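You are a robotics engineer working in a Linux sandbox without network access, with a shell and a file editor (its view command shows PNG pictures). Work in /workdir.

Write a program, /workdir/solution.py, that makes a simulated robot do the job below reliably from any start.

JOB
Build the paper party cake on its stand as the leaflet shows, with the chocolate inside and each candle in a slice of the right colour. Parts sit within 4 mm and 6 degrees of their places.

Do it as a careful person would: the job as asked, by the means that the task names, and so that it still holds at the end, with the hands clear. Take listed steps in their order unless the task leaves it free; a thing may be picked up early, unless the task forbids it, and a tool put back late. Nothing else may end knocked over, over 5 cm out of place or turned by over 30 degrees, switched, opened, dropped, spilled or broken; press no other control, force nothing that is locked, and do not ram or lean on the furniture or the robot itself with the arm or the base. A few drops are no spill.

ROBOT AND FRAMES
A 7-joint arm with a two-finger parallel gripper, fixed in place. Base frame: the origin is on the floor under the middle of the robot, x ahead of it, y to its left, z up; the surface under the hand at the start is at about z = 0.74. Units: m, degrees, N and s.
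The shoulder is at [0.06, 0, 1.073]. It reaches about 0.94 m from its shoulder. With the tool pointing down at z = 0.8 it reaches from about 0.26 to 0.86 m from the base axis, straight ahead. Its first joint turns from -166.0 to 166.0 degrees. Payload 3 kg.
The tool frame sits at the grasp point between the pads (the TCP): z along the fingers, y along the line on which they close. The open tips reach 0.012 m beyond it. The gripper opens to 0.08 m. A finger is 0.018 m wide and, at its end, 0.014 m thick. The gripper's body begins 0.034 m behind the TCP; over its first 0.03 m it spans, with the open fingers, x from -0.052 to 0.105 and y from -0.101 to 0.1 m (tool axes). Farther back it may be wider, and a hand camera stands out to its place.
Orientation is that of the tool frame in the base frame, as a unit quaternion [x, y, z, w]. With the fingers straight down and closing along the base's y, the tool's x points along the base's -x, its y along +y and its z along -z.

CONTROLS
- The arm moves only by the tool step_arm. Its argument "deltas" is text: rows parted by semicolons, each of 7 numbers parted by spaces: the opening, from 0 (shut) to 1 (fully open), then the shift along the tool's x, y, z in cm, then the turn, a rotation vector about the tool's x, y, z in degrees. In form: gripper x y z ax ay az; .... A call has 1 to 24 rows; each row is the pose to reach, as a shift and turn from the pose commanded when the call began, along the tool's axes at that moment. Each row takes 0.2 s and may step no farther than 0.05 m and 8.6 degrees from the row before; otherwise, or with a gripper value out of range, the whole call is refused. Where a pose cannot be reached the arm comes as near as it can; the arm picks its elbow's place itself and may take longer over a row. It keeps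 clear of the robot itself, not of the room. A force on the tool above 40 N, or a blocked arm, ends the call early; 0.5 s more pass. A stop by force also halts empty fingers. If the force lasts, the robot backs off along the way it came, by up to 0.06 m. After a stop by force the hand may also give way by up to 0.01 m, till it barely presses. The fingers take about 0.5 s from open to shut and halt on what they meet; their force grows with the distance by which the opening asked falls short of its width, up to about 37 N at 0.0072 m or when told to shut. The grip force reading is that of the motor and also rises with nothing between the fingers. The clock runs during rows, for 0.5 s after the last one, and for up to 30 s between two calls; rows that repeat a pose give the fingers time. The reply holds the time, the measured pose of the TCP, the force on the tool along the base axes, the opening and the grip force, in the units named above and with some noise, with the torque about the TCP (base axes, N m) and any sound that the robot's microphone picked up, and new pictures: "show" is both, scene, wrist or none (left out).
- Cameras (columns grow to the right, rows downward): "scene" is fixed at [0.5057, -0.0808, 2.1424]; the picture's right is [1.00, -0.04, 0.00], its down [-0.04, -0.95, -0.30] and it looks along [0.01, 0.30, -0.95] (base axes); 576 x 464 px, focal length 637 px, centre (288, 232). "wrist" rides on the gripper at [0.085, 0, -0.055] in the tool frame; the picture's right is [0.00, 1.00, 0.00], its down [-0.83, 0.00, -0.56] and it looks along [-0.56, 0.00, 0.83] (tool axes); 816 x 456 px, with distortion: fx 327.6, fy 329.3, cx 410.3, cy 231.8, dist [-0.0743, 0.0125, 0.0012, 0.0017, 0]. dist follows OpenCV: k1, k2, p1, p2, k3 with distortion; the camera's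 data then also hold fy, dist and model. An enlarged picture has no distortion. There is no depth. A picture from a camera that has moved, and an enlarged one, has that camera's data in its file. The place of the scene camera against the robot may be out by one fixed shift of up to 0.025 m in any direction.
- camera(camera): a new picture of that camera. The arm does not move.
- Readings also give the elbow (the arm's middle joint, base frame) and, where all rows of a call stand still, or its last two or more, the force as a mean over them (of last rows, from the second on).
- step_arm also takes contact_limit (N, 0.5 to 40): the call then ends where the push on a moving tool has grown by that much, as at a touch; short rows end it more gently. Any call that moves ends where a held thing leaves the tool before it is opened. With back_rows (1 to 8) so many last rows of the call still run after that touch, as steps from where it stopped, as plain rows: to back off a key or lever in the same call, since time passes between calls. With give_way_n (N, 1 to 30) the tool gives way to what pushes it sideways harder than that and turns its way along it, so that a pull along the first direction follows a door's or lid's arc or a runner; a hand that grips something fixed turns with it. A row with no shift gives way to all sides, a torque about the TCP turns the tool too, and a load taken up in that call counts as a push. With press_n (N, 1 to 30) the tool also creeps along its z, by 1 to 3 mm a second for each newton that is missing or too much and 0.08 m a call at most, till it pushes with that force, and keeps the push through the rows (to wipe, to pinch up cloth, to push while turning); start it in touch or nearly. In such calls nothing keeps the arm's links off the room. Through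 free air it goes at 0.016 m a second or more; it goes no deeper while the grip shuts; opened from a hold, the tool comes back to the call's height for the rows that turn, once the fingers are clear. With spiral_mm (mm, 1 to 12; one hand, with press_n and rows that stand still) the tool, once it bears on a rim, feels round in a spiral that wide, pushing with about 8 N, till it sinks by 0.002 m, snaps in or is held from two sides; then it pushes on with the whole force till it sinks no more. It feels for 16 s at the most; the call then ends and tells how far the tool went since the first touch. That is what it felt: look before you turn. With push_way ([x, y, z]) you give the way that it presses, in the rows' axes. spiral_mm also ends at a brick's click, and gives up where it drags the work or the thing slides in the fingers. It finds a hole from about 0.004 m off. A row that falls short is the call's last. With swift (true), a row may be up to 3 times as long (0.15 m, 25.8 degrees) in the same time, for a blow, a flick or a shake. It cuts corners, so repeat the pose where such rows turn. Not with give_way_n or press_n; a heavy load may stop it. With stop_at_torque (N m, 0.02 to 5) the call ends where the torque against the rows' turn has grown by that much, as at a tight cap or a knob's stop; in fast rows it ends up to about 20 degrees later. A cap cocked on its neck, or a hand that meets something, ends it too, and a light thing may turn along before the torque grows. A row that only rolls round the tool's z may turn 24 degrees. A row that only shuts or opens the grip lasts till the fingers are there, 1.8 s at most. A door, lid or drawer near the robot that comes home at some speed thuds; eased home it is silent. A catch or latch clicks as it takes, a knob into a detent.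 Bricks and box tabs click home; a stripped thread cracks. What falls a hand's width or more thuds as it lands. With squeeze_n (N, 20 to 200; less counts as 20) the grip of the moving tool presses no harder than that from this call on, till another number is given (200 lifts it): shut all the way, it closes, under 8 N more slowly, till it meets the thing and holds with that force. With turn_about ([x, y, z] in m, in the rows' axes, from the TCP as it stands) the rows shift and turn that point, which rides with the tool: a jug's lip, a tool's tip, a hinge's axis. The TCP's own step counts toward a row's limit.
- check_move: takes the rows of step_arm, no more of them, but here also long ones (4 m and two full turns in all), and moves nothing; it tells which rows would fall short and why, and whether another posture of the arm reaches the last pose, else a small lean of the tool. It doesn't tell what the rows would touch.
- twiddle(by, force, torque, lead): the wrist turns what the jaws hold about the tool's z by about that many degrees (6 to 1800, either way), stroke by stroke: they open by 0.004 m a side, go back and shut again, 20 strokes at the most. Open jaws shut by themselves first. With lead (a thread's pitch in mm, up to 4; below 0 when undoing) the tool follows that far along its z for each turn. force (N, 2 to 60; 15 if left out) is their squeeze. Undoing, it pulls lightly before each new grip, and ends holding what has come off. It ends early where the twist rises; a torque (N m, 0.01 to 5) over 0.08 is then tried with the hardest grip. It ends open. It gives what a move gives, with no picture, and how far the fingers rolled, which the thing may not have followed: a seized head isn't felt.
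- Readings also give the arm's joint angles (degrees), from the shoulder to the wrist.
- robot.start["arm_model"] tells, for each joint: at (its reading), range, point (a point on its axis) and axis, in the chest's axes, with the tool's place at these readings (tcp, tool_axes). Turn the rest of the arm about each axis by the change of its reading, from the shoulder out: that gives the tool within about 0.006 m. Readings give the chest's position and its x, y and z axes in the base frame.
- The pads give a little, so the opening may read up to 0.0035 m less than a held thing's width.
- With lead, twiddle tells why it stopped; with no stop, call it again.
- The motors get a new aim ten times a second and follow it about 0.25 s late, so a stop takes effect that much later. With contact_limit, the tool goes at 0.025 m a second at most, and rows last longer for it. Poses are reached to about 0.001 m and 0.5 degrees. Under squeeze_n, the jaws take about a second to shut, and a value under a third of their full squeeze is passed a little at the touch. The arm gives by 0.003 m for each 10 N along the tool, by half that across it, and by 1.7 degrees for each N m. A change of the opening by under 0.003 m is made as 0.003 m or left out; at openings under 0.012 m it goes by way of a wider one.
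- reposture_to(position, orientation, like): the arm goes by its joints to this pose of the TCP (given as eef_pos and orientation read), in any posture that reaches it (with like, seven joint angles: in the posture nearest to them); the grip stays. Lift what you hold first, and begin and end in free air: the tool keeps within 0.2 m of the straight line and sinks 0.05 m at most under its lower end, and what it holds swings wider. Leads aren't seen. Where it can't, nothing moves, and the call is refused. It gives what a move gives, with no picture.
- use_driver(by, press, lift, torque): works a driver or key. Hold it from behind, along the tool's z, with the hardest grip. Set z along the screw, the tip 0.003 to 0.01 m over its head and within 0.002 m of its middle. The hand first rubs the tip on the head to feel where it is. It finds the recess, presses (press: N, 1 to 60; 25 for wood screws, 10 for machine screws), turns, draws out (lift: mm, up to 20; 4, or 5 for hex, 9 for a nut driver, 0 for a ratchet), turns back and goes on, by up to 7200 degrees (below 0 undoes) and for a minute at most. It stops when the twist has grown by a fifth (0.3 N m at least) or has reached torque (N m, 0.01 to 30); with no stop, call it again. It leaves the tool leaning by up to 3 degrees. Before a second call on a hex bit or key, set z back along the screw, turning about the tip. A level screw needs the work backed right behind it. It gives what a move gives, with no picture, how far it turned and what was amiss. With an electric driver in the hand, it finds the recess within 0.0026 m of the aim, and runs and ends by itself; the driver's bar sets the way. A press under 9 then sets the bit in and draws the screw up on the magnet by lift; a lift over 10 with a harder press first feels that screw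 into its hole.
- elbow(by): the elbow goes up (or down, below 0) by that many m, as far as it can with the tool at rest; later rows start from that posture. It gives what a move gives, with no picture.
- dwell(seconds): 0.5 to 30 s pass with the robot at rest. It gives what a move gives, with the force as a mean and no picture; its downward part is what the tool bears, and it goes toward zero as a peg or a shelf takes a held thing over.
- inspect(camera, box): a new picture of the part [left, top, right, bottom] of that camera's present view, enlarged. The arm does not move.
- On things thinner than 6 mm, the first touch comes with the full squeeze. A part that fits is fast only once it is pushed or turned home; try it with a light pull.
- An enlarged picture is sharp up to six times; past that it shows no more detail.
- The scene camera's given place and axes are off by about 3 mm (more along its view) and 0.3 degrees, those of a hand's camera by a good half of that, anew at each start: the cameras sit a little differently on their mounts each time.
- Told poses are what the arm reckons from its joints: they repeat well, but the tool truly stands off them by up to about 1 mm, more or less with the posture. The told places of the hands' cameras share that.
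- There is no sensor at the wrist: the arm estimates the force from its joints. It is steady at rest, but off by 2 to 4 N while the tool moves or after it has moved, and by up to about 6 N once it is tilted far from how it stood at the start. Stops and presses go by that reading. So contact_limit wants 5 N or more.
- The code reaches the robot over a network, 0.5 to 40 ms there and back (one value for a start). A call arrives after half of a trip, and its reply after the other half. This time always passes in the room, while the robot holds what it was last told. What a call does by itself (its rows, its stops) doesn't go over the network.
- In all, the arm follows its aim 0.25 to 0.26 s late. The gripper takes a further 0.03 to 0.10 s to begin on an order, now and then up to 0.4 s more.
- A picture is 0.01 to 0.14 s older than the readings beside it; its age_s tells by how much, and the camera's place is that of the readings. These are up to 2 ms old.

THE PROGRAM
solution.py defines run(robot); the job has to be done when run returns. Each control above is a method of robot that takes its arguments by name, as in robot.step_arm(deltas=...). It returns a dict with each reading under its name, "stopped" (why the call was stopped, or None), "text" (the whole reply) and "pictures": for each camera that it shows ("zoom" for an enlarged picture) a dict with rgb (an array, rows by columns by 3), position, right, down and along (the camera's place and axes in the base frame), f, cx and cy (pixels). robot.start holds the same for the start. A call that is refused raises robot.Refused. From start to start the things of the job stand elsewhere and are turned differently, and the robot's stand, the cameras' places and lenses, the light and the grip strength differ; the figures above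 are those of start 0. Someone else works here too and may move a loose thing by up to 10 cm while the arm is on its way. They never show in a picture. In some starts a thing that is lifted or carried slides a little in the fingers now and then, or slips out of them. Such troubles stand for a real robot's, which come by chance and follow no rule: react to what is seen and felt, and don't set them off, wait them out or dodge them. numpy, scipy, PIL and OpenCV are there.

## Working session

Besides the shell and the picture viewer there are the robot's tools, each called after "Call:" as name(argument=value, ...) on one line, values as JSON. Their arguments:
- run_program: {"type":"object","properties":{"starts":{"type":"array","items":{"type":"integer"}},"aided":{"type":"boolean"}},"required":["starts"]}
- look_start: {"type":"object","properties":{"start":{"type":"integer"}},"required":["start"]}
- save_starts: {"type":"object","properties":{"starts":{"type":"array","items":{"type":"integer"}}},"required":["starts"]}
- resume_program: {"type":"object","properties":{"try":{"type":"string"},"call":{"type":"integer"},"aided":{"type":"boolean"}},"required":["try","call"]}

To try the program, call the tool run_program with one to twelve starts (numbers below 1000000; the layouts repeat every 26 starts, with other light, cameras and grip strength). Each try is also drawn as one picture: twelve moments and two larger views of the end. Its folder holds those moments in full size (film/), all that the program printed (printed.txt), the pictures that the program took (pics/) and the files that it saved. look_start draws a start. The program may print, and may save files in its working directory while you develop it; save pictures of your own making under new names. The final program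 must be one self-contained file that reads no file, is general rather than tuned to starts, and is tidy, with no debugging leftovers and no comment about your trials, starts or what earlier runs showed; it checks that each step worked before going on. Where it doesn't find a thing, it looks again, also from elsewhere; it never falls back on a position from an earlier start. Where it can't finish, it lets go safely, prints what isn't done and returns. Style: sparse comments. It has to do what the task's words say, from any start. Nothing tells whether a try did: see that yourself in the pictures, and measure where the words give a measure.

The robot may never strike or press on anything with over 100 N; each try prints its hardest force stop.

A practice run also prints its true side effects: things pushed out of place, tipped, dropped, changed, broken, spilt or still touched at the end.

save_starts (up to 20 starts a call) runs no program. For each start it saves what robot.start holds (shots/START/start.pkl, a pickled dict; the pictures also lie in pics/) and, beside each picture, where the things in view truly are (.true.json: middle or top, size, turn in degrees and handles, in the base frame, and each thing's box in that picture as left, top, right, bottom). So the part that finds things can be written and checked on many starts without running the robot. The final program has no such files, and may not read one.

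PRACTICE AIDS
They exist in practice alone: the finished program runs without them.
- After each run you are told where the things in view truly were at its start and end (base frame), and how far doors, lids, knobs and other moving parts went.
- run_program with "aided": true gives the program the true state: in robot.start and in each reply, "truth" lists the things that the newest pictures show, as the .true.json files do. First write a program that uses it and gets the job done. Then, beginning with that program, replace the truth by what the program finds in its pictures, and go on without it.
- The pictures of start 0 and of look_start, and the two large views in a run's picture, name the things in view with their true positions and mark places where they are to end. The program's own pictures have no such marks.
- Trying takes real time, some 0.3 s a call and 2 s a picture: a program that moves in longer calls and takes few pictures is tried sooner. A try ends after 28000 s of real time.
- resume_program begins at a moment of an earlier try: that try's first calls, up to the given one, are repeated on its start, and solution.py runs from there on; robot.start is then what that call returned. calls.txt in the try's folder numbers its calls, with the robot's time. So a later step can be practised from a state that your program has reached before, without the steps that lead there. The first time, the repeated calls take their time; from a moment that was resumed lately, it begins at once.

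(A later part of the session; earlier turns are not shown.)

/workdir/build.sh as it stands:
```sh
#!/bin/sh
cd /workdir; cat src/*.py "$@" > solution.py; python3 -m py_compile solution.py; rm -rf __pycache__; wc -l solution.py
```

```bash
cd /workdir && sed -n 1,400p src/g_job.py
```

```text
# ---------------------------------------------------------------- building

PITCHES = (0, 10, -10, 20, -20, 30, -30, 40, -40)
STEEP_PITCHES = (30, -30, 40, -40, 50, -50, 60, -60, 70, 80)
GAP_TO_TAKE, GAP_TO_LEAVE = 10 * MM, 6 * MM
SEATED = 1.3 * MM

# on the host, at an offset in its frame, turned by yaw against the stand or by any multiple of period more
Seat = namedtuple('Seat', 'host offset yaw period')


def grasp_at(x, y, z, across, pitch, back=0):
    return pose(np.array([x, y, z]) * MM) @ turn('z', across - 90) @ pose((back * MM, 0, 0)) @ DOWN @ turn('y', pitch)


def grasps(kind, stretched=False):
    """Poses of the tool in the part's frame, each with the width that it holds and a cost.
    Stretched ones lean far and hold with the very fingertips."""
    for (n, (x, y, across, width)), (m, tip), flip, pitch in itertools.product(
            enumerate(kind.grips), enumerate(kind.tips), (0, 180) if kind.period == 360 else (0,),
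            STEEP_PITCHES if stretched else PITCHES):
        cost = 3 * (n > 0) + 1.5 * m + (abs(pitch) / 20) ** 1.5 + max(-pitch, 0) / 20 + 6 * (pitch < -30)
        shifts = [(0, 0)]
        if stretched and kind.give:
            shifts += [(6, 0)] + list(itertools.product((13, 17), (0, 8, -8))) * (kind is SLICE and n == 0)
        for back, skew in shifts:
            grasp = grasp_at(x, y, tip + np.abs(flat(pitch)[:2]) @ (12, 9), across + flip + skew, pitch, back * np.sign(pitch))
            yield grasp, width * MM, cost + back / 3 + abs(skew) / 4


def lying_grasps(kind):
    """Grasps of a lying stick with a corner of the fingertips, slanting so that it can be stood up."""
    for pitch in (45, -45, 55, -55, 65, -65):
        cos, sin, _ = flat(abs(pitch))
        z = (25 if kind is STAR else 36) + 12 * cos - 9 * sin
        yield grasp_at(0, 0, z, 0, pitch, (12 * sin + 9 * cos - 2.5) * np.sign(pitch)), 7 * MM, (pitch < 0) + abs(pitch) / 20


def spins(period):
    return np.array([turn('z', a) for a in range(0, 360, period or 6)])


def tip_height(grasp, width):
    return apply(grasp, finger_skin(width))[:, 2].min()


class Builder(Table):
    as_taken = None
    due = ()  # the parts of the present step

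    def built(self):
        return [part for part in self.parts if part.seat]

    def place_of(self, seat):
        return pose(apply(level(seat.host.T), seat.offset), self.stand.T[:3, :3]) @ turn('z', seat.yaw)

    def seats(self, part):
        """The free places for this part in the cake."""
        kind = part.kind
        if kind is SLICE:
            seats = [Seat(self.stand, tuple(flat(bay) * BAY_RADIUS), bay, kind.period) for bay in BAYS[part.colour]]
        else:
            under, height = STACK[kind]
            seats = [Seat(host, (0, 0, height * MM), 0, kind.period) for host in [self.stand] + self.built()
                     if host.kind is under and (kind is not CANDLE or host.colour == CANDLE_GOES_IN[part.colour])]
        return [seat for seat in seats if part in self.due and self.is_free(seat, part)]

    def sockets(self, part):
        """Where a stick can stand for a while: out of the way in a slice that isn't its own, later in a holder."""
        if not part.kind.housed:
            return []
        if self.due[0].kind.housed:
            seats = [Seat(thing, (0, 0, 0), 0, 0) for thing in self.fixtures if thing.kind is HOLDER]
        else:
            seats = [Seat(host, (0, 0, STACK[CANDLE][1] * MM), host.seat.yaw, part.kind.period) for host in self.built()
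                     if host.kind is SLICE and (part.kind is STAR or host.colour != CANDLE_GOES_IN[part.colour])]
        return [seat for seat in seats if self.is_free(seat, part)]

    def is_free(self, seat, part):
        T = self.place_of(seat)
        return not any(other.seat == seat or other.kind.housed and apart(other.T, T) < 0.012 for other in self.things([part]))

    def waysides(self, part):
        """Clear places on the mat where the part can be set down to be taken anew."""
        places = cuboid(np.arange(-0.33, 0.34, 0.015), np.arange(-0.17, 0.075, 0.015), [0])
        poses = np.array([self.mat.T @ pose(place) for place in places])
        relief, size = self.relief(part), norm(part.kind.shape.corners[:, :2], axis=1).max()
        cost = 10 * np.abs(norm(poses[:, :2, 3], axis=1) - 0.55)
        for radius in np.arange(0, size + 0.065, 5 * MM):
            taken = relief.room(poses, ring(radius, MM, 48))[Relief.WIDE] < 0
            cost[taken] += np.inf if radius < size + 5 * MM else 1
        return [Seat(self.mat, tuple(places[k]), 0, 0) for k in np.argsort(cost)[:40:5] if np.isfinite(cost[k])]

    def heights(self, kind, seat, grasp, width):
        """How far over the seat the part first meets it, and how far over it the fingers must let go."""
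        if seat.host is self.mat:
            return 0.0, 0.0
        return kind.entry, max(kind.rim + 1.2 * MM - tip_height(grasp, width), 0.0)

    def hindrance(self, relief, poses, opening, point):
        """Awkwardness, and more where something stands between the camera and the point (in the tool's frame)."""
        blind = relief.room(poses, np.linspace(point, self.arm.mount[:3, 3], 25)[2:])[Relief.TIGHT] < 0
        return self.awkwardness(relief, poses, opening) + 5 * blind + np.abs(self.arm.posture(poses)[2]) / 300

    def landings(self, relief, kind, grasp, width, seats):
        """The ways to set down a part held like that, the least awkward first: cost, seat and the tool's pose."""
        found = []
        for seat in seats:
            rise = self.heights(kind, seat, grasp, width)[1]
            poses = shifted(self.place_of(seat), UP * rise) @ spins(seat.period) @ grasp
            costs = self.hindrance(relief, poses, width + GAP_TO_LEAVE, apply(inv(grasp), UP * (kind.rim + 3 * MM)))
            found += [(cost, seat, tool) for cost, tool in zip(costs, poses) if np.isfinite(cost)]
        return sorted(found, key=lambda landing: landing[0])

    def plans(self, part, stretched=False, without=()):
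        """The ways to take the part; one that serves for a seat costs less than one that needs a stop."""
        relief, kind = self.relief(part, *without), part.kind
        lying = kind.housed and tilt(part.T) > 45
        seats = self.seats(part) or self.sockets(part)
        for grasp, width, cost in lying_grasps(kind) if lying else grasps(kind, stretched):
            turned = spins(kind.period) @ grasp
            costs = cost + self.hindrance(relief, part.T @ turned, width + GAP_TO_TAKE, apply(inv(grasp), UP * kind.height / 2))
            if np.isfinite(costs.min()):
                landing = min([30] + [cost for cost, _, _ in self.landings(relief, kind, grasp, width, seats)])
                yield costs.min() + landing, part, turned[costs.argmin()], width

    def choose(self, parts):
        """The best grasp on any of the parts, or else on a stick that stands in the way."""
        if parts[0] in self.due and not self.seats(parts[0]):
            parts = [thing for thing in self.things(self.due) if thing.kind is CANDLE and not thing.seat
                     and not self.holders_at(thing.T)] or parts
        for stretched in (False, True):
            plans = sorted((plan for part in parts for plan in self.plans(part, stretched)), key=lambda plan: plan[0])
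            for cost, part, grasp, width in plans[:12]:
                if self.route(self.relief(), self.clear_of(part, part.T @ grasp)):
                    return cost, part, grasp, width
        sticks = [thing for thing in self.things(self.due) if thing.kind.housed and self.holders_at(thing.T)]
        for count, part in itertools.product((1, 2, 3), parts * (parts[0] in self.due)):
            for group in itertools.combinations(sorted(sticks, key=lambda stick: apart(stick.T, part.T))[:4], count):
                if all(map(self.sockets, group)) and any(any(self.plans(part, wide, group)) for wide in (False, True)):
                    return self.choose(group)
        for part in parts:
            part.forget()
        raise Setback(f'no way to take the {parts[0]}')

    # -- looking closely

    def close_up(self, *point_sets, margin=8 * MM):
        points = np.vstack(point_sets)
        return self.arm.look(np.vstack([points + margin * axis for axis in np.vstack([np.eye(3), -np.eye(3)])]))

    def screens(self, part):
        """The solids that may hide the part, which the holder or box that it is in doesn't."""
        own = [thing for thing in self.parts if thing.kind is BOX and part.kind is CHOCOLATE]
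        return self.blockers(part, *own, *self.holders_at(part.T) * (part.shape is part.kind.housed))

    def sight(self, part):
        """Sets a loose part's pose by a close picture."""
        view, blockers = self.close_up(part.corners), self.screens(part)
        leans = askew(part.T) or part.kind.housed and part.shape is not part.kind.housed
        spread = doubt((2, 2, 1), (3, 3, 3) if leans else (0.5, 0.5, 3))
        T, share = fit(part.shape, view, part.T, spread, blockers, FROM_AFAR)
        if share < 0.75:
            guesses = search(part.shape, view, [shifted(part.T, UP * z * MM) for z in (-3, 0, 3)], 8 * MM, 0.8 * MM, blockers)
            T, share = best_of((T, share + 0.04), *(fit(part.shape, view, guess, spread, blockers) for guess in guesses))
        if share < 0.55:
            part.forget()
            raise Setback(f'the {part} is not where it was')
        part.T = T

    def sight_held(self, view):
        """Finds how the part sits in the fingers; it is squashed a little, and may have slid or swung."""
        kind, shape, tool, blockers = self.held.kind, self.held.shape, view.tool, self.screens(self.held)
        give = 1 - kind.give * self.arm.state['grip_force'] / self.width
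        squash = inv(self.as_taken) @ np.diag([1, give, 1, 1]) @ self.as_taken
        swing = 1 if kind is CHOCOLATE else 4

        def refine(T, reaches=(3, 2, 1.2, 0.7, 0.5)):
            spread = doubt((2, 1, 2), (1, swing, 2), tool, T[:3, 3] - tool[:3, 3])
            return fit(shape, view, T, spread, blockers, reaches)

        expected = tool @ self.as_taken @ squash
        T, share = best_of(refine(expected, (0.7, 0.5, 0.5)), refine(expected))
        if share < 0.8:
            guesses = [tool @ turn('y', a * swing) @ self.as_taken @ squash for a in range(-7, 8)]
            guesses = search(shape, view, guesses, 16 * MM, 0.8 * MM, blockers, tool[:3, [0, 2]].T)
            T, share = best_of((T, share + 0.04), *map(refine, guesses[:5]))
        if share < 0.55:
            raise Setback(f'the {self.held} is not seen in the fingers')
        self.in_hand = inv(tool) @ T @ inv(squash)
        slide = difference(self.as_taken, self.in_hand)
        if norm(slide[:3]) > 3 * MM or norm(slide[3:]) > np.radians(4):
            self.as_taken = self.in_hand
        view.hand += shape.solids_at(T)

    def sight_cake(self, view, host=None):
        """Sets the poses of the stand and all on it as this picture shows them."""
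        things = [self.stand] + self.built()
        whole = Shape()
        for thing in things:
            whole.join(thing.kind.shape, inv(self.stand.T) @ thing.T)
        T, share = fit(whole, view, self.stand.T, doubt((1.5, 1.5, 1), (0.1, 0.1, 0.5)), self.blockers(*things))
        if share > 0.4:
            change = level(T) @ inv(self.stand.T)
            for thing in things:
                thing.T = change @ thing.T
        if host not in (None, self.stand, self.mat):
            T, share = fit(host.kind.shape, view, host.T, doubt((0.7, 0.7, 0.3), (0.2, 0.2, 1.5)), self.blockers(host),
                           reaches=(1.5, 1, 0.7, 0.5))
            if share > 0.5:
                host.T = T

    # -- taking and setting down

    def clear_of(self, part, tool):
        """The pose from which the open fingers come down on the part."""
        way = unit(UP - tool[:3, 1] * tool[2, 1])
        rise = (part.corners @ way).max() - (apply(tool, finger_skin(WIDEST)) @ way).min() + 10 * MM
        return shifted(tool, way * max(rise, 8 * MM))

    def take(self, parts):
        arm = self.arm
        _, part, grasp, width = self.choose(parts)
        self.travel(self.clear_of(part, part.T @ grasp))
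        arm.open_to(width + GAP_TO_TAKE)
        self.sight(part)
        if not np.isfinite(self.awkwardness(self.relief(part), (part.T @ grasp)[None], width + GAP_TO_LEAVE)[0]):
            raise Setback(f'the {part} has to be taken another way')
        above = self.clear_of(part, part.T @ grasp)
        try:
            arm.move(above)
            for limit in (TOUCH, TOUCH + 2, TOUCH + 2):
                touched = arm.move(part.T @ grasp, contact_limit=limit)
                if touched and apart(part.T @ grasp, arm.pose) < 2 * MM:
                    arm.move(shifted(arm.pose, UP * 1.2 * MM))
                    break
                if touched and limit > TOUCH:
                    raise Obstacle(f'something is in the way at the {part}')
                self.sight(part)
                if apart(part.T @ grasp, arm.pose) < 1 * MM:
                    break
            self.in_hand = self.as_taken = inv(arm.pose) @ part.T
            (arm.pinch if part.kind.give else arm.clasp)(width)
            if not arm.holds:
                raise Setback(f'the {part} was not gripped')
        except Setback:
            arm.open_to(width + GAP_TO_TAKE)
            arm.move(above)
            raise
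        self.held, self.width = part, width
        if part.kind.housed:
            part.shape = part.kind.shape
        self.run_path(arm.between(arm.aim, shifted(arm.aim, UP * 20 * MM), 5 * MM))

    def over(self, seat, gap):
        """The tool's pose that holds the part so far over its seat, turned as little as need be."""
        T = self.place_of(seat)
        yaw = heading(level(inv(T) @ self.arm.pose @ self.in_hand)[:2, 0])
        return shifted(T @ turn('z', yaw - wrap(yaw, seat.period) if seat.period else yaw), UP * gap) @ inv(self.in_hand)

    def line_up(self, seat, gap):
        """Brings the held part over its seat, by pictures that show both."""
        arm, kind = self.arm, self.held.kind
        for attempt in range(5):
            around = apply(self.place_of(seat), ring(45, kind.rim / MM, 8) * MM)
            view = self.close_up(apply(arm.pose @ self.in_hand, kind.shape.corners), around, margin=4 * MM)
            self.sight_held(view)
            self.sight_cake(view, seat.host)
            goal = self.over(seat, gap)
            miss = difference(arm.pose @ self.in_hand, goal @ self.in_hand)
            if attempt and np.hypot(*miss[:2]) < (0.4 + 0.1 * attempt) * MM and norm(miss[3:]) < np.radians(1):
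                return
            if not np.isfinite(self.awkwardness(self.relief(), goal[None], self.width)[0]):
                raise Setback(f'the {self.held} has turned in the fingers')
            above = shifted(goal, UP * 4 * MM)
            if arm.follow(arm.between(arm.aim, above) + [above, goal, goal], contact_limit=TOUCH + 2):
                raise Setback(f'the {self.held} met something over its seat')

    def lower(self, seat, rise):
        """Lowers the part until it bears; returns how far over its seat it then is."""
        arm, kind = self.arm, self.held.kind
        for push in (TOUCH, 10):
            arm.move(self.over(seat, rise or -(0.3 * push - 0.8) * MM), 5 * MM, contact_limit=push)
            view = self.close_up(apply(arm.pose @ self.in_hand, kind.shape.corners), margin=15 * MM)
            self.sight_held(view)
            self.sight_cake(view)
            miss = (arm.pose @ self.in_hand - self.place_of(seat))[:3, 3] - UP * rise
            if miss[2] < SEATED or norm(miss[:2]) > 1.5 * MM:
                break
        return miss[2]

    def carry(self):
        """Takes the held part over its seat, or else over a place from which it can be taken anew."""
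        part, grasp, relief = self.held, inv(self.in_hand), self.relief()
        for places in (self.seats, self.sockets, self.waysides):
            for _, seat, tool in self.landings(relief, part.kind, grasp, self.width, places(part))[:12]:
                entry, rise = self.heights(part.kind, seat, grasp, self.width)
                if path := self.route(relief, shifted(tool, UP * (entry - rise + 15 * MM))):
                    self.run_path(path)
                    return seat, entry, rise
        raise Setback(f'no way to set the {part} down')

    def put(self):
        arm, part = self.arm, self.held
        seat, entry, rise = self.carry()
        self.line_up(seat, entry + (6 if part.kind.housed else 3) * MM)
        if self.lower(seat, rise) > SEATED:
            self.run_path(arm.between(arm.aim, self.over(seat, entry + 8 * MM), 10 * MM))
            raise Setback(f'the {part} did not go home')
        part.T = shifted(arm.pose @ self.in_hand, -UP * rise)
        self.let_go(part)
        self.check(part, seat)

    def let_go(self, part):
        self.held = None
        self.arm.open_to(self.width + GAP_TO_LEAVE)
        self.arm.move(self.clear_of(part, self.arm.aim), 10 * MM)

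    def drop_off(self):
        """Lets go as low as can be over a clear place, where the part can't be set down by sight."""
        arm, part = self.arm, self.held
        load = np.vstack([finger_skin(self.width + GAP_TO_TAKE), apply(self.in_hand, part.kind.skin)])
        for seat, yaw in itertools.product(self.waysides(part), range(0, 360, 60)):
            tool = self.place_of(seat) @ turn('z', yaw) @ DOWN
            tool = shifted(tool, UP * (self.mat.T[2, 3] - apply(tool, load)[:, 2].min() + 1 * MM))
            if np.isfinite(self.awkwardness(self.relief(), tool[None], self.width + GAP_TO_TAKE)[0]):
                self.travel(shifted(tool, UP * 30 * MM))
                arm.move(tool, contact_limit=TOUCH)
                part.T = arm.pose @ self.in_hand
                self.let_go(part)
                part.forget()
                return

    def sight_placed(self, part, seat, view):
        """The part's pose and the share borne out: squarely home, unless the picture shows it otherwise."""
        shape, blockers = part.shape, self.screens(part)
        home = level(pose((*part.T[:2, 3], self.place_of(seat)[2, 3]), part.T[:3, :3]))
        home, fair = fit(shape, view, home, doubt((2, 2, 0.15), (0.1, 0.1, 2)), blockers, FROM_AFAR)
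        T, share = fit(shape, view, part.T, doubt((1.5, 1.5, 1.5), (3, 3, 2)), blockers)
        return T if share > fair + 0.1 and T[2, 3] > home[2, 3] else home, max(fair, share)

    def check_inside(self, part, seat):
        """Looks into the box for the chocolate's colour."""
        for aside in (0, 90):
            if self.view_from_near(self.place_of(seat)[:3, 3], 0.18, aside, 85):
                view = self.arm.look(self.stand.corners)
                if self.coverage(view, colour_masks(view, self.gains)[part.colour], BOX, seat.host.T) > 0.03:
                    part.T, part.seat = self.place_of(seat), seat
                    return
        part.forget()
        raise Setback(f'the {part} is not in the box')

    def check(self, part, seat):
        """Sees whether the part sits where it was put, and looks again from elsewhere if it doesn't seem to."""
        final = seat in self.seats(part)
        if final and part.kind is CHOCOLATE:
            return self.check_inside(part, seat)
        best = (part.T, 0.0)
        for view_point in (None, (0.18, 0, 65), (0.18, 90, 50)):
            if view_point is None or self.view_from_near(part.T[:3, 3], *view_point):
                view = self.close_up(part.corners, margin=15 * MM)
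                self.sight_cake(view)
                T, share = best = best_of(best, self.sight_placed(part, seat, view))
                if share > 0.55 and (not final or self.sits(T, seat)):
                    break
        if best[1] < 0.5:
            part.forget()
            raise Setback(f'the {part} is not where it was put')
        part.T = best[0]
        if final:
            if not self.sits(part.T, seat):
                raise Setback(f'the {part} sits badly')
            part.seat = seat

    def sits(self, T, seat, within=3 * MM):
        miss = inv(self.place_of(seat)) @ T
        yaw = wrap(heading(miss[:2, 0]), seat.period) if seat.period else 0
        return norm(miss[:3, 3]) < within and np.hypot(tilt(miss), yaw) < 5

    # -- the whole job

    def look_in_seat(self, part):
        """A part that was lost over its place may have come to rest in it."""
        for seat in self.seats(part):
            T = self.place_of(seat)
            if part.lost_at is not None and norm((T[:3, 3] - part.lost_at)[:2]) < 25 * MM:
                part.T = T
                with contextlib.suppress(Setback):
                    self.check(part, seat)
                return

    def recover(self, setback):
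        """Looks for what was lost, and for all loose parts if something stood where nothing was expected."""
        arm = self.arm
        if self.held and not arm.holds:
            self.held.T = arm.pose @ self.in_hand
            self.held.T[2, 3] = self.mat.T[2, 3]
            self.held.forget()
            self.held = None
            arm.open_to(self.width + GAP_TO_LEAVE)
```

```bash
cd /workdir && sed -n 400,900p src/g_job.py
```

```text
            arm.open_to(self.width + GAP_TO_LEAVE)
        if not self.held:
            for part in self.things(self.fixtures + self.built()):
                if isinstance(setback, Obstacle) and not part.kind.housed:
                    part.forget()
            for part in self.missing():
                self.look_in_seat(part)
            self.survey()

    def do_step(self, parts):
        self.due, setback, in_a_row = parts, None, 0
        for _ in range(16 + 6 * len(parts)):
            todo = [part for part in parts if not part.seat]
            if not todo:
                return
            try:
                if setback:
                    if self.held and self.arm.holds and in_a_row > 2:
                        self.drop_off()
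                    self.recover(setback)
                    setback = None
                    continue
                if not self.held:
                    if not (seen := [part for part in todo if part.T is not None]):
                        raise Setback(f'the {todo[0]} was not found')
                    self.take(seen)
                self.put()
                in_a_row = 0
            except Setback as reason:
                print(f'Trying again: {reason}.')
                setback, in_a_row = reason, in_a_row + 1
                if in_a_row > 6:
                    break
        if not all(part.seat for part in parts):
            raise Stuck(str(setback or f'the {parts[0]} could not be placed'))

    def review(self):
        """Looks the cake over from several sides, the star edge on; what has been disturbed counts as not placed."""
        doubtful, seen = [part for part in self.built() if part.kind is not CHOCOLATE], {}
        lengthways = wrap(heading(self.stand.T[:2, 0]) - heading(self.stand.T[:3, 3] - self.arm.shoulder))
        for aside in lengthways + np.array([0, 180, 135, 45, 90]):
            if doubtful and self.view_from_near(self.stand.T[:3, 3] + UP * 0.06, 0.22, aside, 55):
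                view = self.close_up(*[part.corners for part in self.built()])
                self.sight_cake(view)
                for part in doubtful[:]:
                    guesses = [part.T @ turn('z', a) for a in ((0, -9, 9) if part.kind is STAR else (0,))]
                    T, share = best_of(*(fit(part.kind.shape, view, T, doubt((1.5, 1.5, 0.5), (2, 2, 4)), self.blockers(part))
                                         for T in guesses))
                    if share > 0.5:
                        seen[part] = T = level(T) if part.kind.housed else T
                        if self.sits(T, part.seat, 4 * MM):
                            doubtful.remove(part)
        for part in doubtful:
            print(f'The {part} has been disturbed.')
            if part in seen:
                part.T, part.seat = seen[part], None
            else:
                part.forget()

    def build(self):
        self.get_bearings()
        for _ in range(2):
            for kind, colour, _ in STEPS:
                self.do_step([part for part in self.parts if (part.kind, part.colour) == (kind, colour)])
            self.review()
            if len(self.built()) == len(self.parts):
                return

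    def give_up(self):
        self.arm.calls = 0
        try:
            if self.held:
                self.drop_off()
        except (Setback, self.arm.robot.Refused):
            self.arm.move(shifted(self.arm.pose, -UP * 0.2), contact_limit=TOUCH)
            self.let_go(self.held)


def run(robot):
    builder = Builder(Arm(robot))
    try:
        builder.build()
    except (Stuck, Setback, robot.Refused) as reason:
        print(f'Stopped: {reason}.')
        builder.give_up()
    for part in builder.parts:
        if not part.seat:
            print(f'Not done: the {part} is not in its place.')
```

```bash
cd /workdir && ./build.sh dev/job_run.py && cat dev/job_run.py && cat dev/n.sh dev/replay.py
```

```text
1644 solution.py
import pickle,time,traceback
class Tap:
    """records every reply"""
    def __init__(s,robot): s.r=robot; s.start=robot.start; s.Refused=robot.Refused; s.log=[]
    def __getattr__(s,name):
        def f(**kw):
            r=getattr(s.r,name)(**kw); q=dict(r)
            if q.get('pictures'): q['pictures']={c:dict(p,rgb=cv2.imencode('.png',p['rgb'])[1]) for c,p in q['pictures'].items()}
            s.log.append((name,kw,q))
            if name=='step_arm' and (r['stopped'] or 'contact_limit' in kw or r.get('sound')):
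                note('step',kw.get('contact_limit'),'stop:',str(r['stopped'])[8:17] if 'as much as was asked' in str(r['stopped']) else r['stopped'],'F',np.round(r['force'],1),'z %.4f'%r['eef_pos'][2],'open %.1f'%(r['opening']*1000),r.get('sound') or '')
            return r
        return f
NOTES=[]
def note(*a): NOTES.append(f'[{len(TAP.log)}] '+' '.join(str(x) for x in a))
def _wrap(cls,name,after=None,before=None):
    g=getattr(cls,name)
    def f(self,*a,**k):
        b=before(self,*a,**k) if before else None
        r=g(self,*a,**k)
        if after: after(self,r,b,*a,**k)
        return r
    setattr(cls,name,f)
def _d(A,B): d=difference(A,B); return f'{(d[:3]/MM).round(1)} {np.degrees(d[3:]).round(1)}'
_fit=fit; SH=[]; FITS=[]
def fit(shape,view,T,*a,**k):
    r=_fit(shape,view,T,*a,**k); SH.append(round(float(r[1]),2))
    FITS.append((len(TAP.log)-1,next((n for n,v in globals().items() if isinstance(v,Kind) and shape in (v.shape,v.housed)),'cake'),r[0],r[1],view.T)); return r
def _sh():
    s=SH[:] if len(SH)<5 else [SH[0],'..',max(SH)]; SH.clear(); return s
_wrap(Builder,'choose',lambda s,r,b,*a: note('CHOOSE',r[1],'cost %.1f'%r[0],'pitch %.0f'%np.degrees(np.arcsin(r[2][2,0])),'w %.0f'%(r[3]/MM),'tip %.1f'%(tip_height(r[2],r[3])/MM),'r %.2f'%np.hypot(*r[1].T[:2,3])))
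_wrap(Builder,'sight',lambda s,r,b,p: note(' sight',_d(b,p.T),_sh()),lambda s,p:(SH.clear(),p.T)[1])
_wrap(Builder,'sight_held',lambda s,r,b,v: note(' held',_d(b,s.in_hand),_sh(),'open %.1f/%.1f'%(s.arm.opening/MM,s.arm.state['grip_force'])),lambda s,v:(SH.clear(),s.in_hand)[1])
_wrap(Builder,'sight_cake',lambda s,r,b,v,h=None: note(' cake',_d(b[0],s.stand.T),_d(b[1],h.T) if h in s.parts else '',_sh()),lambda s,v,h=None:(SH.clear(),(s.stand.T,h and h.T))[1])
_wrap(Arm,'pinch',lambda s,r,b,*w: note(' pinch',r,'tries',(s.calls-b)//3,'%.1f/%.1fN'%(s.opening/MM,s.state['grip_force'])),lambda s,*w:s.calls)
_wrap(Builder,'lower',lambda s,r,b,*a: note(' left %.1f'%(r/MM)))
_wrap(Builder,'sits',lambda s,r,b,T,seat,*a: note(' SITS',seat.host,r,((inv(s.place_of(seat))@T)[:3,3]/MM).round(1),'tilt %.1f'%tilt(T),'yaw %.1f'%wrap(heading((inv(s.place_of(seat))@T)[:2,0]),seat.period or 1e-3),_sh()))
_wrap(Builder,'get_bearings',lambda s,r,b: (note('fix',(s.arm.fix[:3,3]/MM).round(1),np.degrees(rotvec(s.arm.fix)).round(2),'stand',s.stand.T[:3,3],'missing',[str(p) for p in s.missing()]),
    pickle.dump(dict(fix=s.arm.fix,gains=s.gains,things=[(x.kind.name,x.colour,x.T) for x in s.fixtures+s.parts]),open('world.pkl','wb'))))
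_print=print
def print(*a):
    note('PRINT',*a)
    if not a[0].startswith('Not done'): _print(f'[{len(TAP.log)}]',*a)
_run=run
def run(robot):
    global TAP,MOST_CALLS
    MOST_CALLS=DEV_CALLS
    np.set_printoptions(precision=4,suppress=True,linewidth=200)
    TAP=Tap(robot); t=time.process_time()
    try: _run(TAP)
    except Exception: print(traceback.format_exc()[-700:])
    finally:
        _print('calls',len(TAP.log),'cpu %.0f'%(time.process_time()-t),'clock',max([r.get('clock',0) for _,_,r in TAP.log]+[0]))
        open('notes.txt','w').write('\n'.join(NOTES)+'\n')
        pickle.dump(dict(start=robot.start,log=TAP.log,fits=FITS),open('log.pkl','wb'))
DEV_CALLS=800
_wrap(Builder,'review',None,lambda s:note('REVIEW'))
_wrap(Table,'coverage',lambda s,r,b,v,m,k,T: note(' coverage',k.name,'%.2f'%r))
#!/bin/sh
# notes of a run between two call numbers
echo "== $1"; awk -v a=$2 -v b=$3 '{n=substr($1,2)+0} n>=a&&n<=b' /workdir/runs/$1/notes.txt | cut -c1-${4:-160}
"""replay(run) runs that try's own program on its recorded replies and returns (namespace, builder)"""
import sys,pickle,os,cv2,numpy as np,glob
def replay(run,upto=None):
    d=sorted(glob.glob('/workdir/runs/'+run))[-1]; os.makedirs('/tmp/rp',exist_ok=True); os.chdir('/tmp/rp')
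    G={'__name__':'sol'}; exec(compile(open(d+'/solution.py').read(),'sol','exec'),G); L=pickle.load(open(d+'/log.pkl','rb'))
    class Ended(BaseException): pass
    class R:
        class Refused(Exception): pass
        start=L['start']; k=0
        def __getattr__(s,name):
            def f(**kw):
                if s.k>=(upto or len(L['log'])) or L['log'][s.k][0]!=name: raise Ended
                r=dict(L['log'][s.k][2]); s.k+=1
                if r.get('pictures'): r['pictures']={c:dict(p,rgb=cv2.imdecode(p['rgb'],1)) for c,p in r['pictures'].items()}
                return r
            return f
    B=G['Builder']; made=[]; init=B.__init__
    def new(s,a): init(s,a); made.append(s)
    B.__init__=new; G['_print']=lambda *a:None; r=R()
    try: G['run'](r)
    except Ended: pass
    print('replayed',r.k); return G,made[0]
```

Call:
run_program(starts=[54,56,58,59,55,71,73,77])

```text
start 54: the program ran to its end; ended at 567 s after 427 calls; force stops 0; side effects: none; picture: runs/033_start54/film.png
truly, at the start (base frame, m): cake slice box middle [0.011, 0.718, 0.759], turned -150.0 degrees; paper candle middle [0.425, 0.605, 0.782], turned 0.0 degrees; paper candle middle [0.47, 0.605, 0.782], turned 0.0 degrees; cake slice box middle [-0.059, 0.407, 0.768], turned -31.0 degrees; paper candle middle [0.47, 0.55, 0.782], turned 0.0 degrees; cake slice box middle [0.13, 0.524, 0.768], turned 0.0 degrees; paper candle middle [0.515, 0.605, 0.782], turned 0.0 degrees; paper candle middle [0.425, 0.55, 0.782], turned 0.0 degrees; cake slice box middle [0.04, 0.609, 0.768], turned 0.0 degrees; paper candle middle [0.515, 0.55, 0.782], turned 0.0 degrees; round tier box middle [0.424, 0.396, 0.771], turned 117.0 degrees; foil-wrapped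 chocolate middle [0.614, 0.621, 0.758], turned -174.0 degrees; round tier lid middle [0.681, 0.454, 0.758], turned 20.0 degrees; small top tier middle [0.602, 0.377, 0.761], turned 142.0 degrees; star topper middle [0.595, 0.54, 0.783], turned 0.0 degrees; cake stand middle [0.28, 0.55, 0.77], turned 0.0 degrees
truly, at the end (base frame, m): cake slice box middle [0.324, 0.575, 0.804], turned 120.0 degrees; paper candle middle [0.327, 0.577, 0.842], turned 16.0 degrees; cake slice box middle [0.28, 0.601, 0.804], turned 180.0 degrees; paper candle middle [0.233, 0.524, 0.842], turned 67.0 degrees; cake slice box middle [0.237, 0.575, 0.804], turned -120.0 degrees; paper candle middle [0.234, 0.577, 0.842], turned 61.0 degrees; cake slice box middle [0.325, 0.525, 0.804], turned 60.0 degrees; paper candle middle [0.328, 0.523, 0.842], turned 90.0 degrees; cake slice box middle [0.281, 0.5, 0.804], turned 0.0 degrees; paper candle middle [0.281, 0.496, 0.842], turned 0.0 degrees; cake slice box middle [0.236, 0.525, 0.804], turned -60.0 degrees; paper candle middle [0.28, 0.605, 0.842], turned 138.0 degrees; round tier box middle [0.281, 0.551, 0.835], turned 159.0 degrees; round tier lid middle [0.281, 0.551, 0.863], turned -17.0 degrees; small top tier middle [0.282, 0.551, 0.878], turned 178.0 degrees; star topper middle [0.282, 0.551, 0.909], turned 180.0 degrees
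[193] Trying again: no way to take the gold chocolate.
calls 427 cpu 39 clock 566.8

start 56: the program ran to its end; ended at 567 s after 439 calls; force stops 0; side effects: none; picture: runs/033_start56/film.png
truly, at the start (base frame, m): cake slice box middle [0.452, 0.621, 0.768], turned -45.0 degrees; paper candle middle [0.658, 0.41, 0.782], turned -45.0 degrees; cake slice box middle [0.282, 0.653, 0.768], turned -153.0 degrees; paper candle middle [0.689, 0.378, 0.782], turned -45.0 degrees; cake slice box middle [0.301, 0.82, 0.767], turned -26.0 degrees; paper candle middle [0.651, 0.339, 0.782], turned -45.0 degrees; cake slice box middle [0.382, 0.394, 0.768], turned -45.0 degrees; paper candle middle [0.721, 0.346, 0.782], turned -45.0 degrees; cake slice box middle [0.235, 0.519, 0.768], turned 36.0 degrees; paper candle middle [0.619, 0.371, 0.782], turned -45.0 degrees; cake slice box middle [0.416, 0.713, 0.768], turned 126.0 degrees; paper candle middle [0.682, 0.308, 0.782], turned -45.0 degrees; round tier box middle [0.451, 0.276, 0.771], turned 109.0 degrees; foil-wrapped chocolate middle [0.778, 0.29, 0.758], turned -45.0 degrees; round tier lid middle [0.629, 0.206, 0.761], turned 13.0 degrees; small top tier middle [0.82, 0.161, 0.752], turned -42.0 degrees
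truly, at the end (base frame, m): cake slice box middle [0.503, 0.521, 0.804], turned -165.0 degrees; paper candle middle [0.569, 0.46, 0.842], turned -87.0 degrees; cake slice box middle [0.468, 0.486, 0.804], turned -105.0 degrees; paper candle middle [0.464, 0.487, 0.842], turned 5.0 degrees; cake slice box middle [0.481, 0.438, 0.804], turned -45.0 degrees; paper candle middle [0.503, 0.525, 0.842], turned 17.0 degrees; cake slice box middle [0.53, 0.425, 0.804], turned 15.0 degrees; paper candle middle [0.531, 0.421, 0.842], turned -178.0 degrees; cake slice box middle [0.565, 0.461, 0.804], turned 75.0 degrees; paper candle middle [0.478, 0.434, 0.842], turned -92.0 degrees; cake slice box middle [0.553, 0.51, 0.804], turned 135.0 degrees; paper candle middle [0.556, 0.513, 0.842], turned 61.0 degrees; round tier box middle [0.516, 0.473, 0.835], turned 170.0 degrees; round tier lid middle [0.516, 0.473, 0.863], turned 38.0 degrees; small top tier middle [0.516, 0.472, 0.878], turned 88.0 degrees; star topper middle [0.517, 0.472, 0.909], turned -44.0 degrees
calls 439 cpu 37 clock 567.0

start 58: the program ran to its end; ended at 546 s after 409 calls; force stops 0; side effects: none; picture: runs/033_start58/film.png
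truly, at the start (base frame, m): cake slice box middle [0.491, 0.58, 0.759], turned -35.0 degrees; paper candle middle [0.728, 0.198, 0.782], turned -45.0 degrees; cake slice box middle [0.399, 0.413, 0.768], turned -45.0 degrees; paper candle middle [0.76, 0.166, 0.782], turned -45.0 degrees; cake slice box middle [0.294, 0.435, 0.768], turned 129.0 degrees; paper candle middle [0.721, 0.127, 0.782], turned -45.0 degrees; cake slice box middle [0.524, 0.055, 0.768], turned 160.0 degrees; paper candle middle [0.792, 0.134, 0.782], turned -45.0 degrees; cake slice box middle [0.362, 0.238, 0.768], turned -23.0 degrees; paper candle middle [0.689, 0.159, 0.782], turned -45.0 degrees; cake slice box middle [0.43, 0.497, 0.768], turned 67.0 degrees; paper candle middle [0.753, 0.095, 0.782], turned -45.0 degrees; round tier box middle [0.669, 0.091, 0.771], turned -144.0 degrees; foil-wrapped chocolate middle [0.911, 0.058, 0.758], turned -8.0 degrees; round tier lid middle [0.654, -0.011, 0.761], turned 63.0 degrees; small top tier middle [0.834, -0.018, 0.761], turned 152.0 degrees
truly, at the end (base frame, m): cake slice box middle [0.575, 0.31, 0.804], turned -165.0 degrees; paper candle middle [0.639, 0.246, 0.842], turned -28.0 degrees; cake slice box middle [0.623, 0.297, 0.804], turned 135.0 degrees; paper candle middle [0.535, 0.276, 0.842], turned 22.0 degrees; cake slice box middle [0.635, 0.247, 0.804], turned 75.0 degrees; paper candle middle [0.574, 0.314, 0.842], turned 16.0 degrees; cake slice box middle [0.538, 0.275, 0.804], turned -105.0 degrees; paper candle middle [0.601, 0.208, 0.842], turned -21.0 degrees; cake slice box middle [0.551, 0.225, 0.804], turned -45.0 degrees; paper candle middle [0.548, 0.222, 0.842], turned -51.0 degrees; cake slice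 box middle [0.6, 0.212, 0.804], turned 15.0 degrees; paper candle middle [0.627, 0.3, 0.842], turned 93.0 degrees; round tier box middle [0.587, 0.261, 0.835], turned -133.0 degrees; round tier lid middle [0.587, 0.261, 0.863], turned 87.0 degrees; small top tier middle [0.588, 0.261, 0.878], turned -65.0 degrees; star topper middle [0.588, 0.261, 0.909], turned -45.0 degrees
calls 409 cpu 36 clock 545.8

start 59: the program ran to its end; ended at 555 s after 424 calls; force stops 0; side effects: none; picture: runs/033_start59/film.png
truly, at the start (base frame, m): cake slice box middle [0.487, 0.445, 0.768], turned -45.0 degrees; paper candle middle [0.693, 0.233, 0.782], turned -45.0 degrees; cake slice box middle [0.268, 0.437, 0.768], turned 84.0 degrees; paper candle middle [0.725, 0.202, 0.782], turned -45.0 degrees; cake slice box middle [0.333, 0.524, 0.768], turned 175.0 degrees; paper candle middle [0.686, 0.163, 0.782], turned -45.0 degrees; cake slice box middle [0.427, 0.384, 0.768], turned -45.0 degrees; paper candle middle [0.757, 0.17, 0.782], turned -45.0 degrees; cake slice box middle [0.238, 0.34, 0.768], turned 135.0 degrees; paper candle middle [0.654, 0.194, 0.782], turned -45.0 degrees; cake slice box middle [0.524, 0.589, 0.759], turned -11.0 degrees; paper candle middle [0.718, 0.131, 0.782], turned -45.0 degrees; round tier box middle [0.384, 0.248, 0.771], turned 56.0 degrees; foil-wrapped chocolate middle [0.826, 0.119, 0.758], turned -164.0 degrees; round tier lid middle [0.733, -0.006, 0.761], turned -129.0 degrees; small top tier middle [0.645, -0.059, 0.761], turned -78.0 degrees
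truly, at the end (base frame, m): cake slice box middle [0.516, 0.261, 0.804], turned -45.0 degrees; paper candle middle [0.513, 0.258, 0.842], turned -177.0 degrees; cake slice box middle [0.564, 0.248, 0.804], turned 15.0 degrees; paper candle middle [0.499, 0.311, 0.842], turned 14.0 degrees; cake slice box middle [0.539, 0.346, 0.804], turned -165.0 degrees; paper candle middle [0.539, 0.349, 0.842], turned 16.0 degrees; cake slice box middle [0.503, 0.31, 0.804], turned -105.0 degrees; paper candle middle [0.565, 0.245, 0.842], turned -27.0 degrees; cake slice box middle [0.601, 0.284, 0.804], turned 75.0 degrees; paper candle middle [0.605, 0.282, 0.842], turned -22.0 degrees; cake slice box middle [0.588, 0.333, 0.804], turned 135.0 degrees; paper candle middle [0.591, 0.335, 0.842], turned 91.0 degrees; round tier box middle [0.552, 0.297, 0.835], turned 104.0 degrees; round tier lid middle [0.552, 0.297, 0.863], turned -100.0 degrees; small top tier middle [0.551, 0.297, 0.878], turned -42.0 degrees; star topper middle [0.552, 0.297, 0.909], turned -46.0 degrees
[208] Trying again: no way to take the gold chocolate.
calls 424 cpu 39 clock 555.3

start 55: the program ran to its end; ended at 537 s after 427 calls; force stops 0; side effects: none; picture: runs/033_start55/film.png
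truly, at the start (base frame, m): cake slice box middle [0.416, 0.586, 0.768], turned -45.0 degrees; paper candle middle [0.622, 0.375, 0.782], turned -45.0 degrees; cake slice box middle [0.26, 0.448, 0.768], turned 152.0 degrees; paper candle middle [0.654, 0.343, 0.782], turned -45.0 degrees; cake slice box middle [0.216, 0.739, 0.766], turned -29.0 degrees; paper candle middle [0.615, 0.304, 0.782], turned -45.0 degrees; cake slice box middle [0.322, 0.332, 0.768], turned 41.0 degrees; paper candle middle [0.686, 0.311, 0.782], turned -45.0 degrees; cake slice box middle [0.188, 0.541, 0.768], turned -147.0 degrees; paper candle middle [0.583, 0.336, 0.782], turned -45.0 degrees; cake slice box middle [0.255, 0.623, 0.768], turned -153.0 degrees; paper candle middle [0.647, 0.272, 0.782], turned -45.0 degrees; round tier box middle [0.673, 0.43, 0.767], turned 61.0 degrees; foil-wrapped chocolate middle [0.742, 0.255, 0.758], turned -45.0 degrees; round tier lid middle [0.578, 0.098, 0.761], turned -61.0 degrees; small top tier middle [0.596, 0.21, 0.761], turned -51.0 degrees
truly, at the end (base frame, m): cake slice box middle [0.468, 0.487, 0.804], turned -165.0 degrees; paper candle middle [0.535, 0.425, 0.842], turned -51.0 degrees; cake slice box middle [0.432, 0.452, 0.804], turned -105.0 degrees; paper candle middle [0.496, 0.385, 0.842], turned -28.0 degrees; cake slice box middle [0.531, 0.426, 0.804], turned 75.0 degrees; paper candle middle [0.467, 0.49, 0.842], turned 17.0 degrees; cake slice box middle [0.495, 0.389, 0.804], turned 15.0 degrees; paper candle middle [0.429, 0.453, 0.842], turned 5.0 degrees; cake slice box middle [0.445, 0.402, 0.804], turned -44.0 degrees; paper candle middle [0.442, 0.399, 0.842], turned -75.0 degrees; cake slice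 box middle [0.517, 0.475, 0.804], turned 135.0 degrees; paper candle middle [0.52, 0.478, 0.842], turned 68.0 degrees; round tier box middle [0.481, 0.438, 0.835], turned 108.0 degrees; round tier lid middle [0.481, 0.438, 0.863], turned 11.0 degrees; small top tier middle [0.481, 0.439, 0.878], turned -18.0 degrees; star topper middle [0.481, 0.438, 0.909], turned -44.0 degrees
calls 427 cpu 37 clock 537.5

start 71: the program ran to its end; ended at 721 s after 549 calls; force stops 0; side effects: none; picture: runs/033_start71/film.png
truly, at the start (base frame, m): cake slice box middle [0.522, 0.621, 0.768], turned -45.0 degrees; paper candle middle [0.728, 0.41, 0.782], turned -45.0 degrees; cake slice box middle [0.48, 0.775, 0.764], turned -75.0 degrees; paper candle middle [0.76, 0.378, 0.782], turned -45.0 degrees; cake slice box middle [0.312, 0.677, 0.768], turned -114.0 degrees; paper candle middle [0.721, 0.339, 0.782], turned -45.0 degrees; cake slice box middle [0.462, 0.561, 0.768], turned -45.0 degrees; paper candle middle [0.792, 0.346, 0.782], turned -45.0 degrees; cake slice box middle [0.354, 0.574, 0.768], turned -148.0 degrees; paper candle middle [0.689, 0.371, 0.782], turned -45.0 degrees; cake slice box middle [0.384, 0.419, 0.768], turned 22.0 degrees; paper candle middle [0.753, 0.308, 0.782], turned -45.0 degrees; round tier box middle [0.6, 0.275, 0.771], turned 156.0 degrees; foil-wrapped chocolate middle [0.872, 0.288, 0.758], turned 115.0 degrees; round tier lid middle [0.666, 0.197, 0.761], turned 65.0 degrees; small top tier middle [0.893, 0.16, 0.752], turned 43.0 degrees
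truly, at the end (base frame, m): cake slice box middle [0.573, 0.524, 0.804], turned -164.0 degrees; paper candle middle [0.572, 0.527, 0.842], turned -171.0 degrees; cake slice box middle [0.602, 0.424, 0.804], turned 15.0 degrees; paper candle middle [0.626, 0.512, 0.842], turned -104.0 degrees; cake slice box middle [0.55, 0.437, 0.804], turned -45.0 degrees; paper candle middle [0.64, 0.461, 0.842], turned -175.0 degrees; cake slice box middle [0.537, 0.487, 0.804], turned -105.0 degrees; paper candle middle [0.533, 0.488, 0.842], turned 151.0 degrees; cake slice box middle [0.636, 0.461, 0.804], turned 75.0 degrees; paper candle middle [0.547, 0.435, 0.842], turned -98.0 degrees; cake slice box middle [0.623, 0.51, 0.804], turned 135.0 degrees; paper candle middle [0.603, 0.421, 0.842], turned 34.0 degrees; round tier box middle [0.585, 0.474, 0.835], turned 169.0 degrees; round tier lid middle [0.585, 0.474, 0.863], turned 92.0 degrees; small top tier middle [0.585, 0.474, 0.878], turned 130.0 degrees; star topper middle [0.584, 0.475, 0.91], turned -40.0 degrees
[70] Trying again: the pink slice is not where it was.
[237] Trying again: no way to take the gold chocolate.
[240] Trying again: no way to take the gold chocolate.
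[243] Trying again: no way to take the gold chocolate.
[518] Trying again: the yellow candle did not go home.
calls 549 cpu 59 clock 721.3

start 73: the program ran to its end; ended at 596 s after 462 calls; force stops 1, the hardest at 40 N; side effects: none; picture: runs/033_start73/film.png
truly, at the start (base frame, m): cake slice box middle [0.403, 0.611, 0.768], turned -151.0 degrees; paper candle middle [0.728, 0.41, 0.782], turned -45.0 degrees; cake slice box middle [0.486, 0.785, 0.763], turned 22.0 degrees; paper candle middle [0.76, 0.378, 0.782], turned -45.0 degrees; cake slice box middle [0.269, 0.621, 0.768], turned -24.0 degrees; paper candle middle [0.721, 0.339, 0.782], turned -45.0 degrees; cake slice box middle [0.499, 0.315, 0.768], turned -39.0 degrees; paper candle middle [0.792, 0.346, 0.782], turned -45.0 degrees; cake slice box middle [0.42, 0.409, 0.768], turned -162.0 degrees; paper candle middle [0.689, 0.371, 0.782], turned -45.0 degrees; cake slice box middle [0.459, 0.685, 0.768], turned -45.0 degrees; paper candle middle [0.753, 0.308, 0.782], turned -45.0 degrees; round tier box middle [0.57, 0.233, 0.771], turned -9.0 degrees; foil-wrapped chocolate middle [0.849, 0.29, 0.758], turned -45.0 degrees; round tier lid middle [0.67, 0.159, 0.761], turned 116.0 degrees; small top tier middle [0.905, 0.226, 0.758], turned -55.0 degrees
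truly, at the end (base frame, m): cake slice box middle [0.635, 0.461, 0.804], turned 75.0 degrees; paper candle middle [0.638, 0.46, 0.842], turned 79.0 degrees; cake slice box middle [0.624, 0.51, 0.804], turned 135.0 degrees; paper candle middle [0.627, 0.513, 0.842], turned 75.0 degrees; cake slice box middle [0.551, 0.437, 0.804], turned -45.0 degrees; paper candle middle [0.574, 0.527, 0.842], turned 17.0 degrees; cake slice box middle [0.6, 0.425, 0.804], turned 15.0 degrees; paper candle middle [0.601, 0.421, 0.842], turned -22.0 degrees; cake slice box middle [0.575, 0.523, 0.804], turned -165.0 degrees; paper candle middle [0.548, 0.435, 0.842], turned -87.0 degrees; cake slice box middle [0.538, 0.488, 0.804], turned -105.0 degrees; paper candle middle [0.534, 0.489, 0.842], turned 25.0 degrees; round tier box middle [0.587, 0.474, 0.835], turned 4.0 degrees; round tier lid middle [0.587, 0.474, 0.863], turned 139.0 degrees; small top tier middle [0.587, 0.474, 0.878], turned -35.0 degrees; star topper middle [0.587, 0.474, 0.909], turned -46.0 degrees
[398] Trying again: the yellow candle was not gripped.
calls 462 cpu 42 clock 596.5

start 77: the program ran to its end; ended at 641 s after 498 calls; force stops 0; side effects: none; picture: runs/033_start77/film.png
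truly, at the start (base frame, m): cake slice box middle [0.346, 0.535, 0.768], turned 142.0 degrees; paper candle middle [0.728, 0.41, 0.782], turned -45.0 degrees; cake slice box middle [0.399, 0.625, 0.768], turned -45.0 degrees; paper candle middle [0.76, 0.378, 0.782], turned -45.0 degrees; cake slice box middle [0.25, 0.597, 0.768], turned -25.0 degrees; paper candle middle [0.721, 0.339, 0.782], turned -45.0 degrees; cake slice box middle [0.391, 0.423, 0.768], turned 49.0 degrees; paper candle middle [0.792, 0.346, 0.782], turned -45.0 degrees; cake slice box middle [0.471, 0.33, 0.768], turned -109.0 degrees; paper candle middle [0.689, 0.371, 0.782], turned -45.0 degrees; cake slice box middle [0.489, 0.67, 0.768], turned 117.0 degrees; paper candle middle [0.753, 0.308, 0.782], turned -45.0 degrees; round tier box middle [0.619, 0.322, 0.771], turned 51.0 degrees; foil-wrapped chocolate middle [0.829, 0.31, 0.758], turned 147.0 degrees; round tier lid middle [0.713, 0.276, 0.761], turned -123.0 degrees; small top tier middle [0.875, 0.221, 0.761], turned -95.0 degrees
truly, at the end (base frame, m): cake slice box middle [0.636, 0.461, 0.804], turned 75.0 degrees; paper candle middle [0.574, 0.526, 0.842], turned -94.0 degrees; cake slice box middle [0.539, 0.487, 0.804], turned -105.0 degrees; paper candle middle [0.625, 0.512, 0.842], turned -103.0 degrees; cake slice box middle [0.575, 0.523, 0.804], turned -165.0 degrees; paper candle middle [0.548, 0.434, 0.842], turned -87.0 degrees; cake slice box middle [0.623, 0.51, 0.804], turned 135.0 degrees; paper candle middle [0.535, 0.487, 0.842], turned -143.0 degrees; cake slice box middle [0.551, 0.437, 0.804], turned -45.0 degrees; paper candle middle [0.639, 0.461, 0.842], turned -93.0 degrees; cake slice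 box middle [0.601, 0.424, 0.804], turned 15.0 degrees; paper candle middle [0.602, 0.421, 0.842], turned 29.0 degrees; round tier box middle [0.588, 0.474, 0.835], turned 62.0 degrees; round tier lid middle [0.588, 0.474, 0.863], turned 158.0 degrees; small top tier middle [0.589, 0.474, 0.878], turned -19.0 degrees; star topper middle [0.589, 0.474, 0.909], turned -45.0 degrees
calls 498 cpu 39 clock 641.0
```

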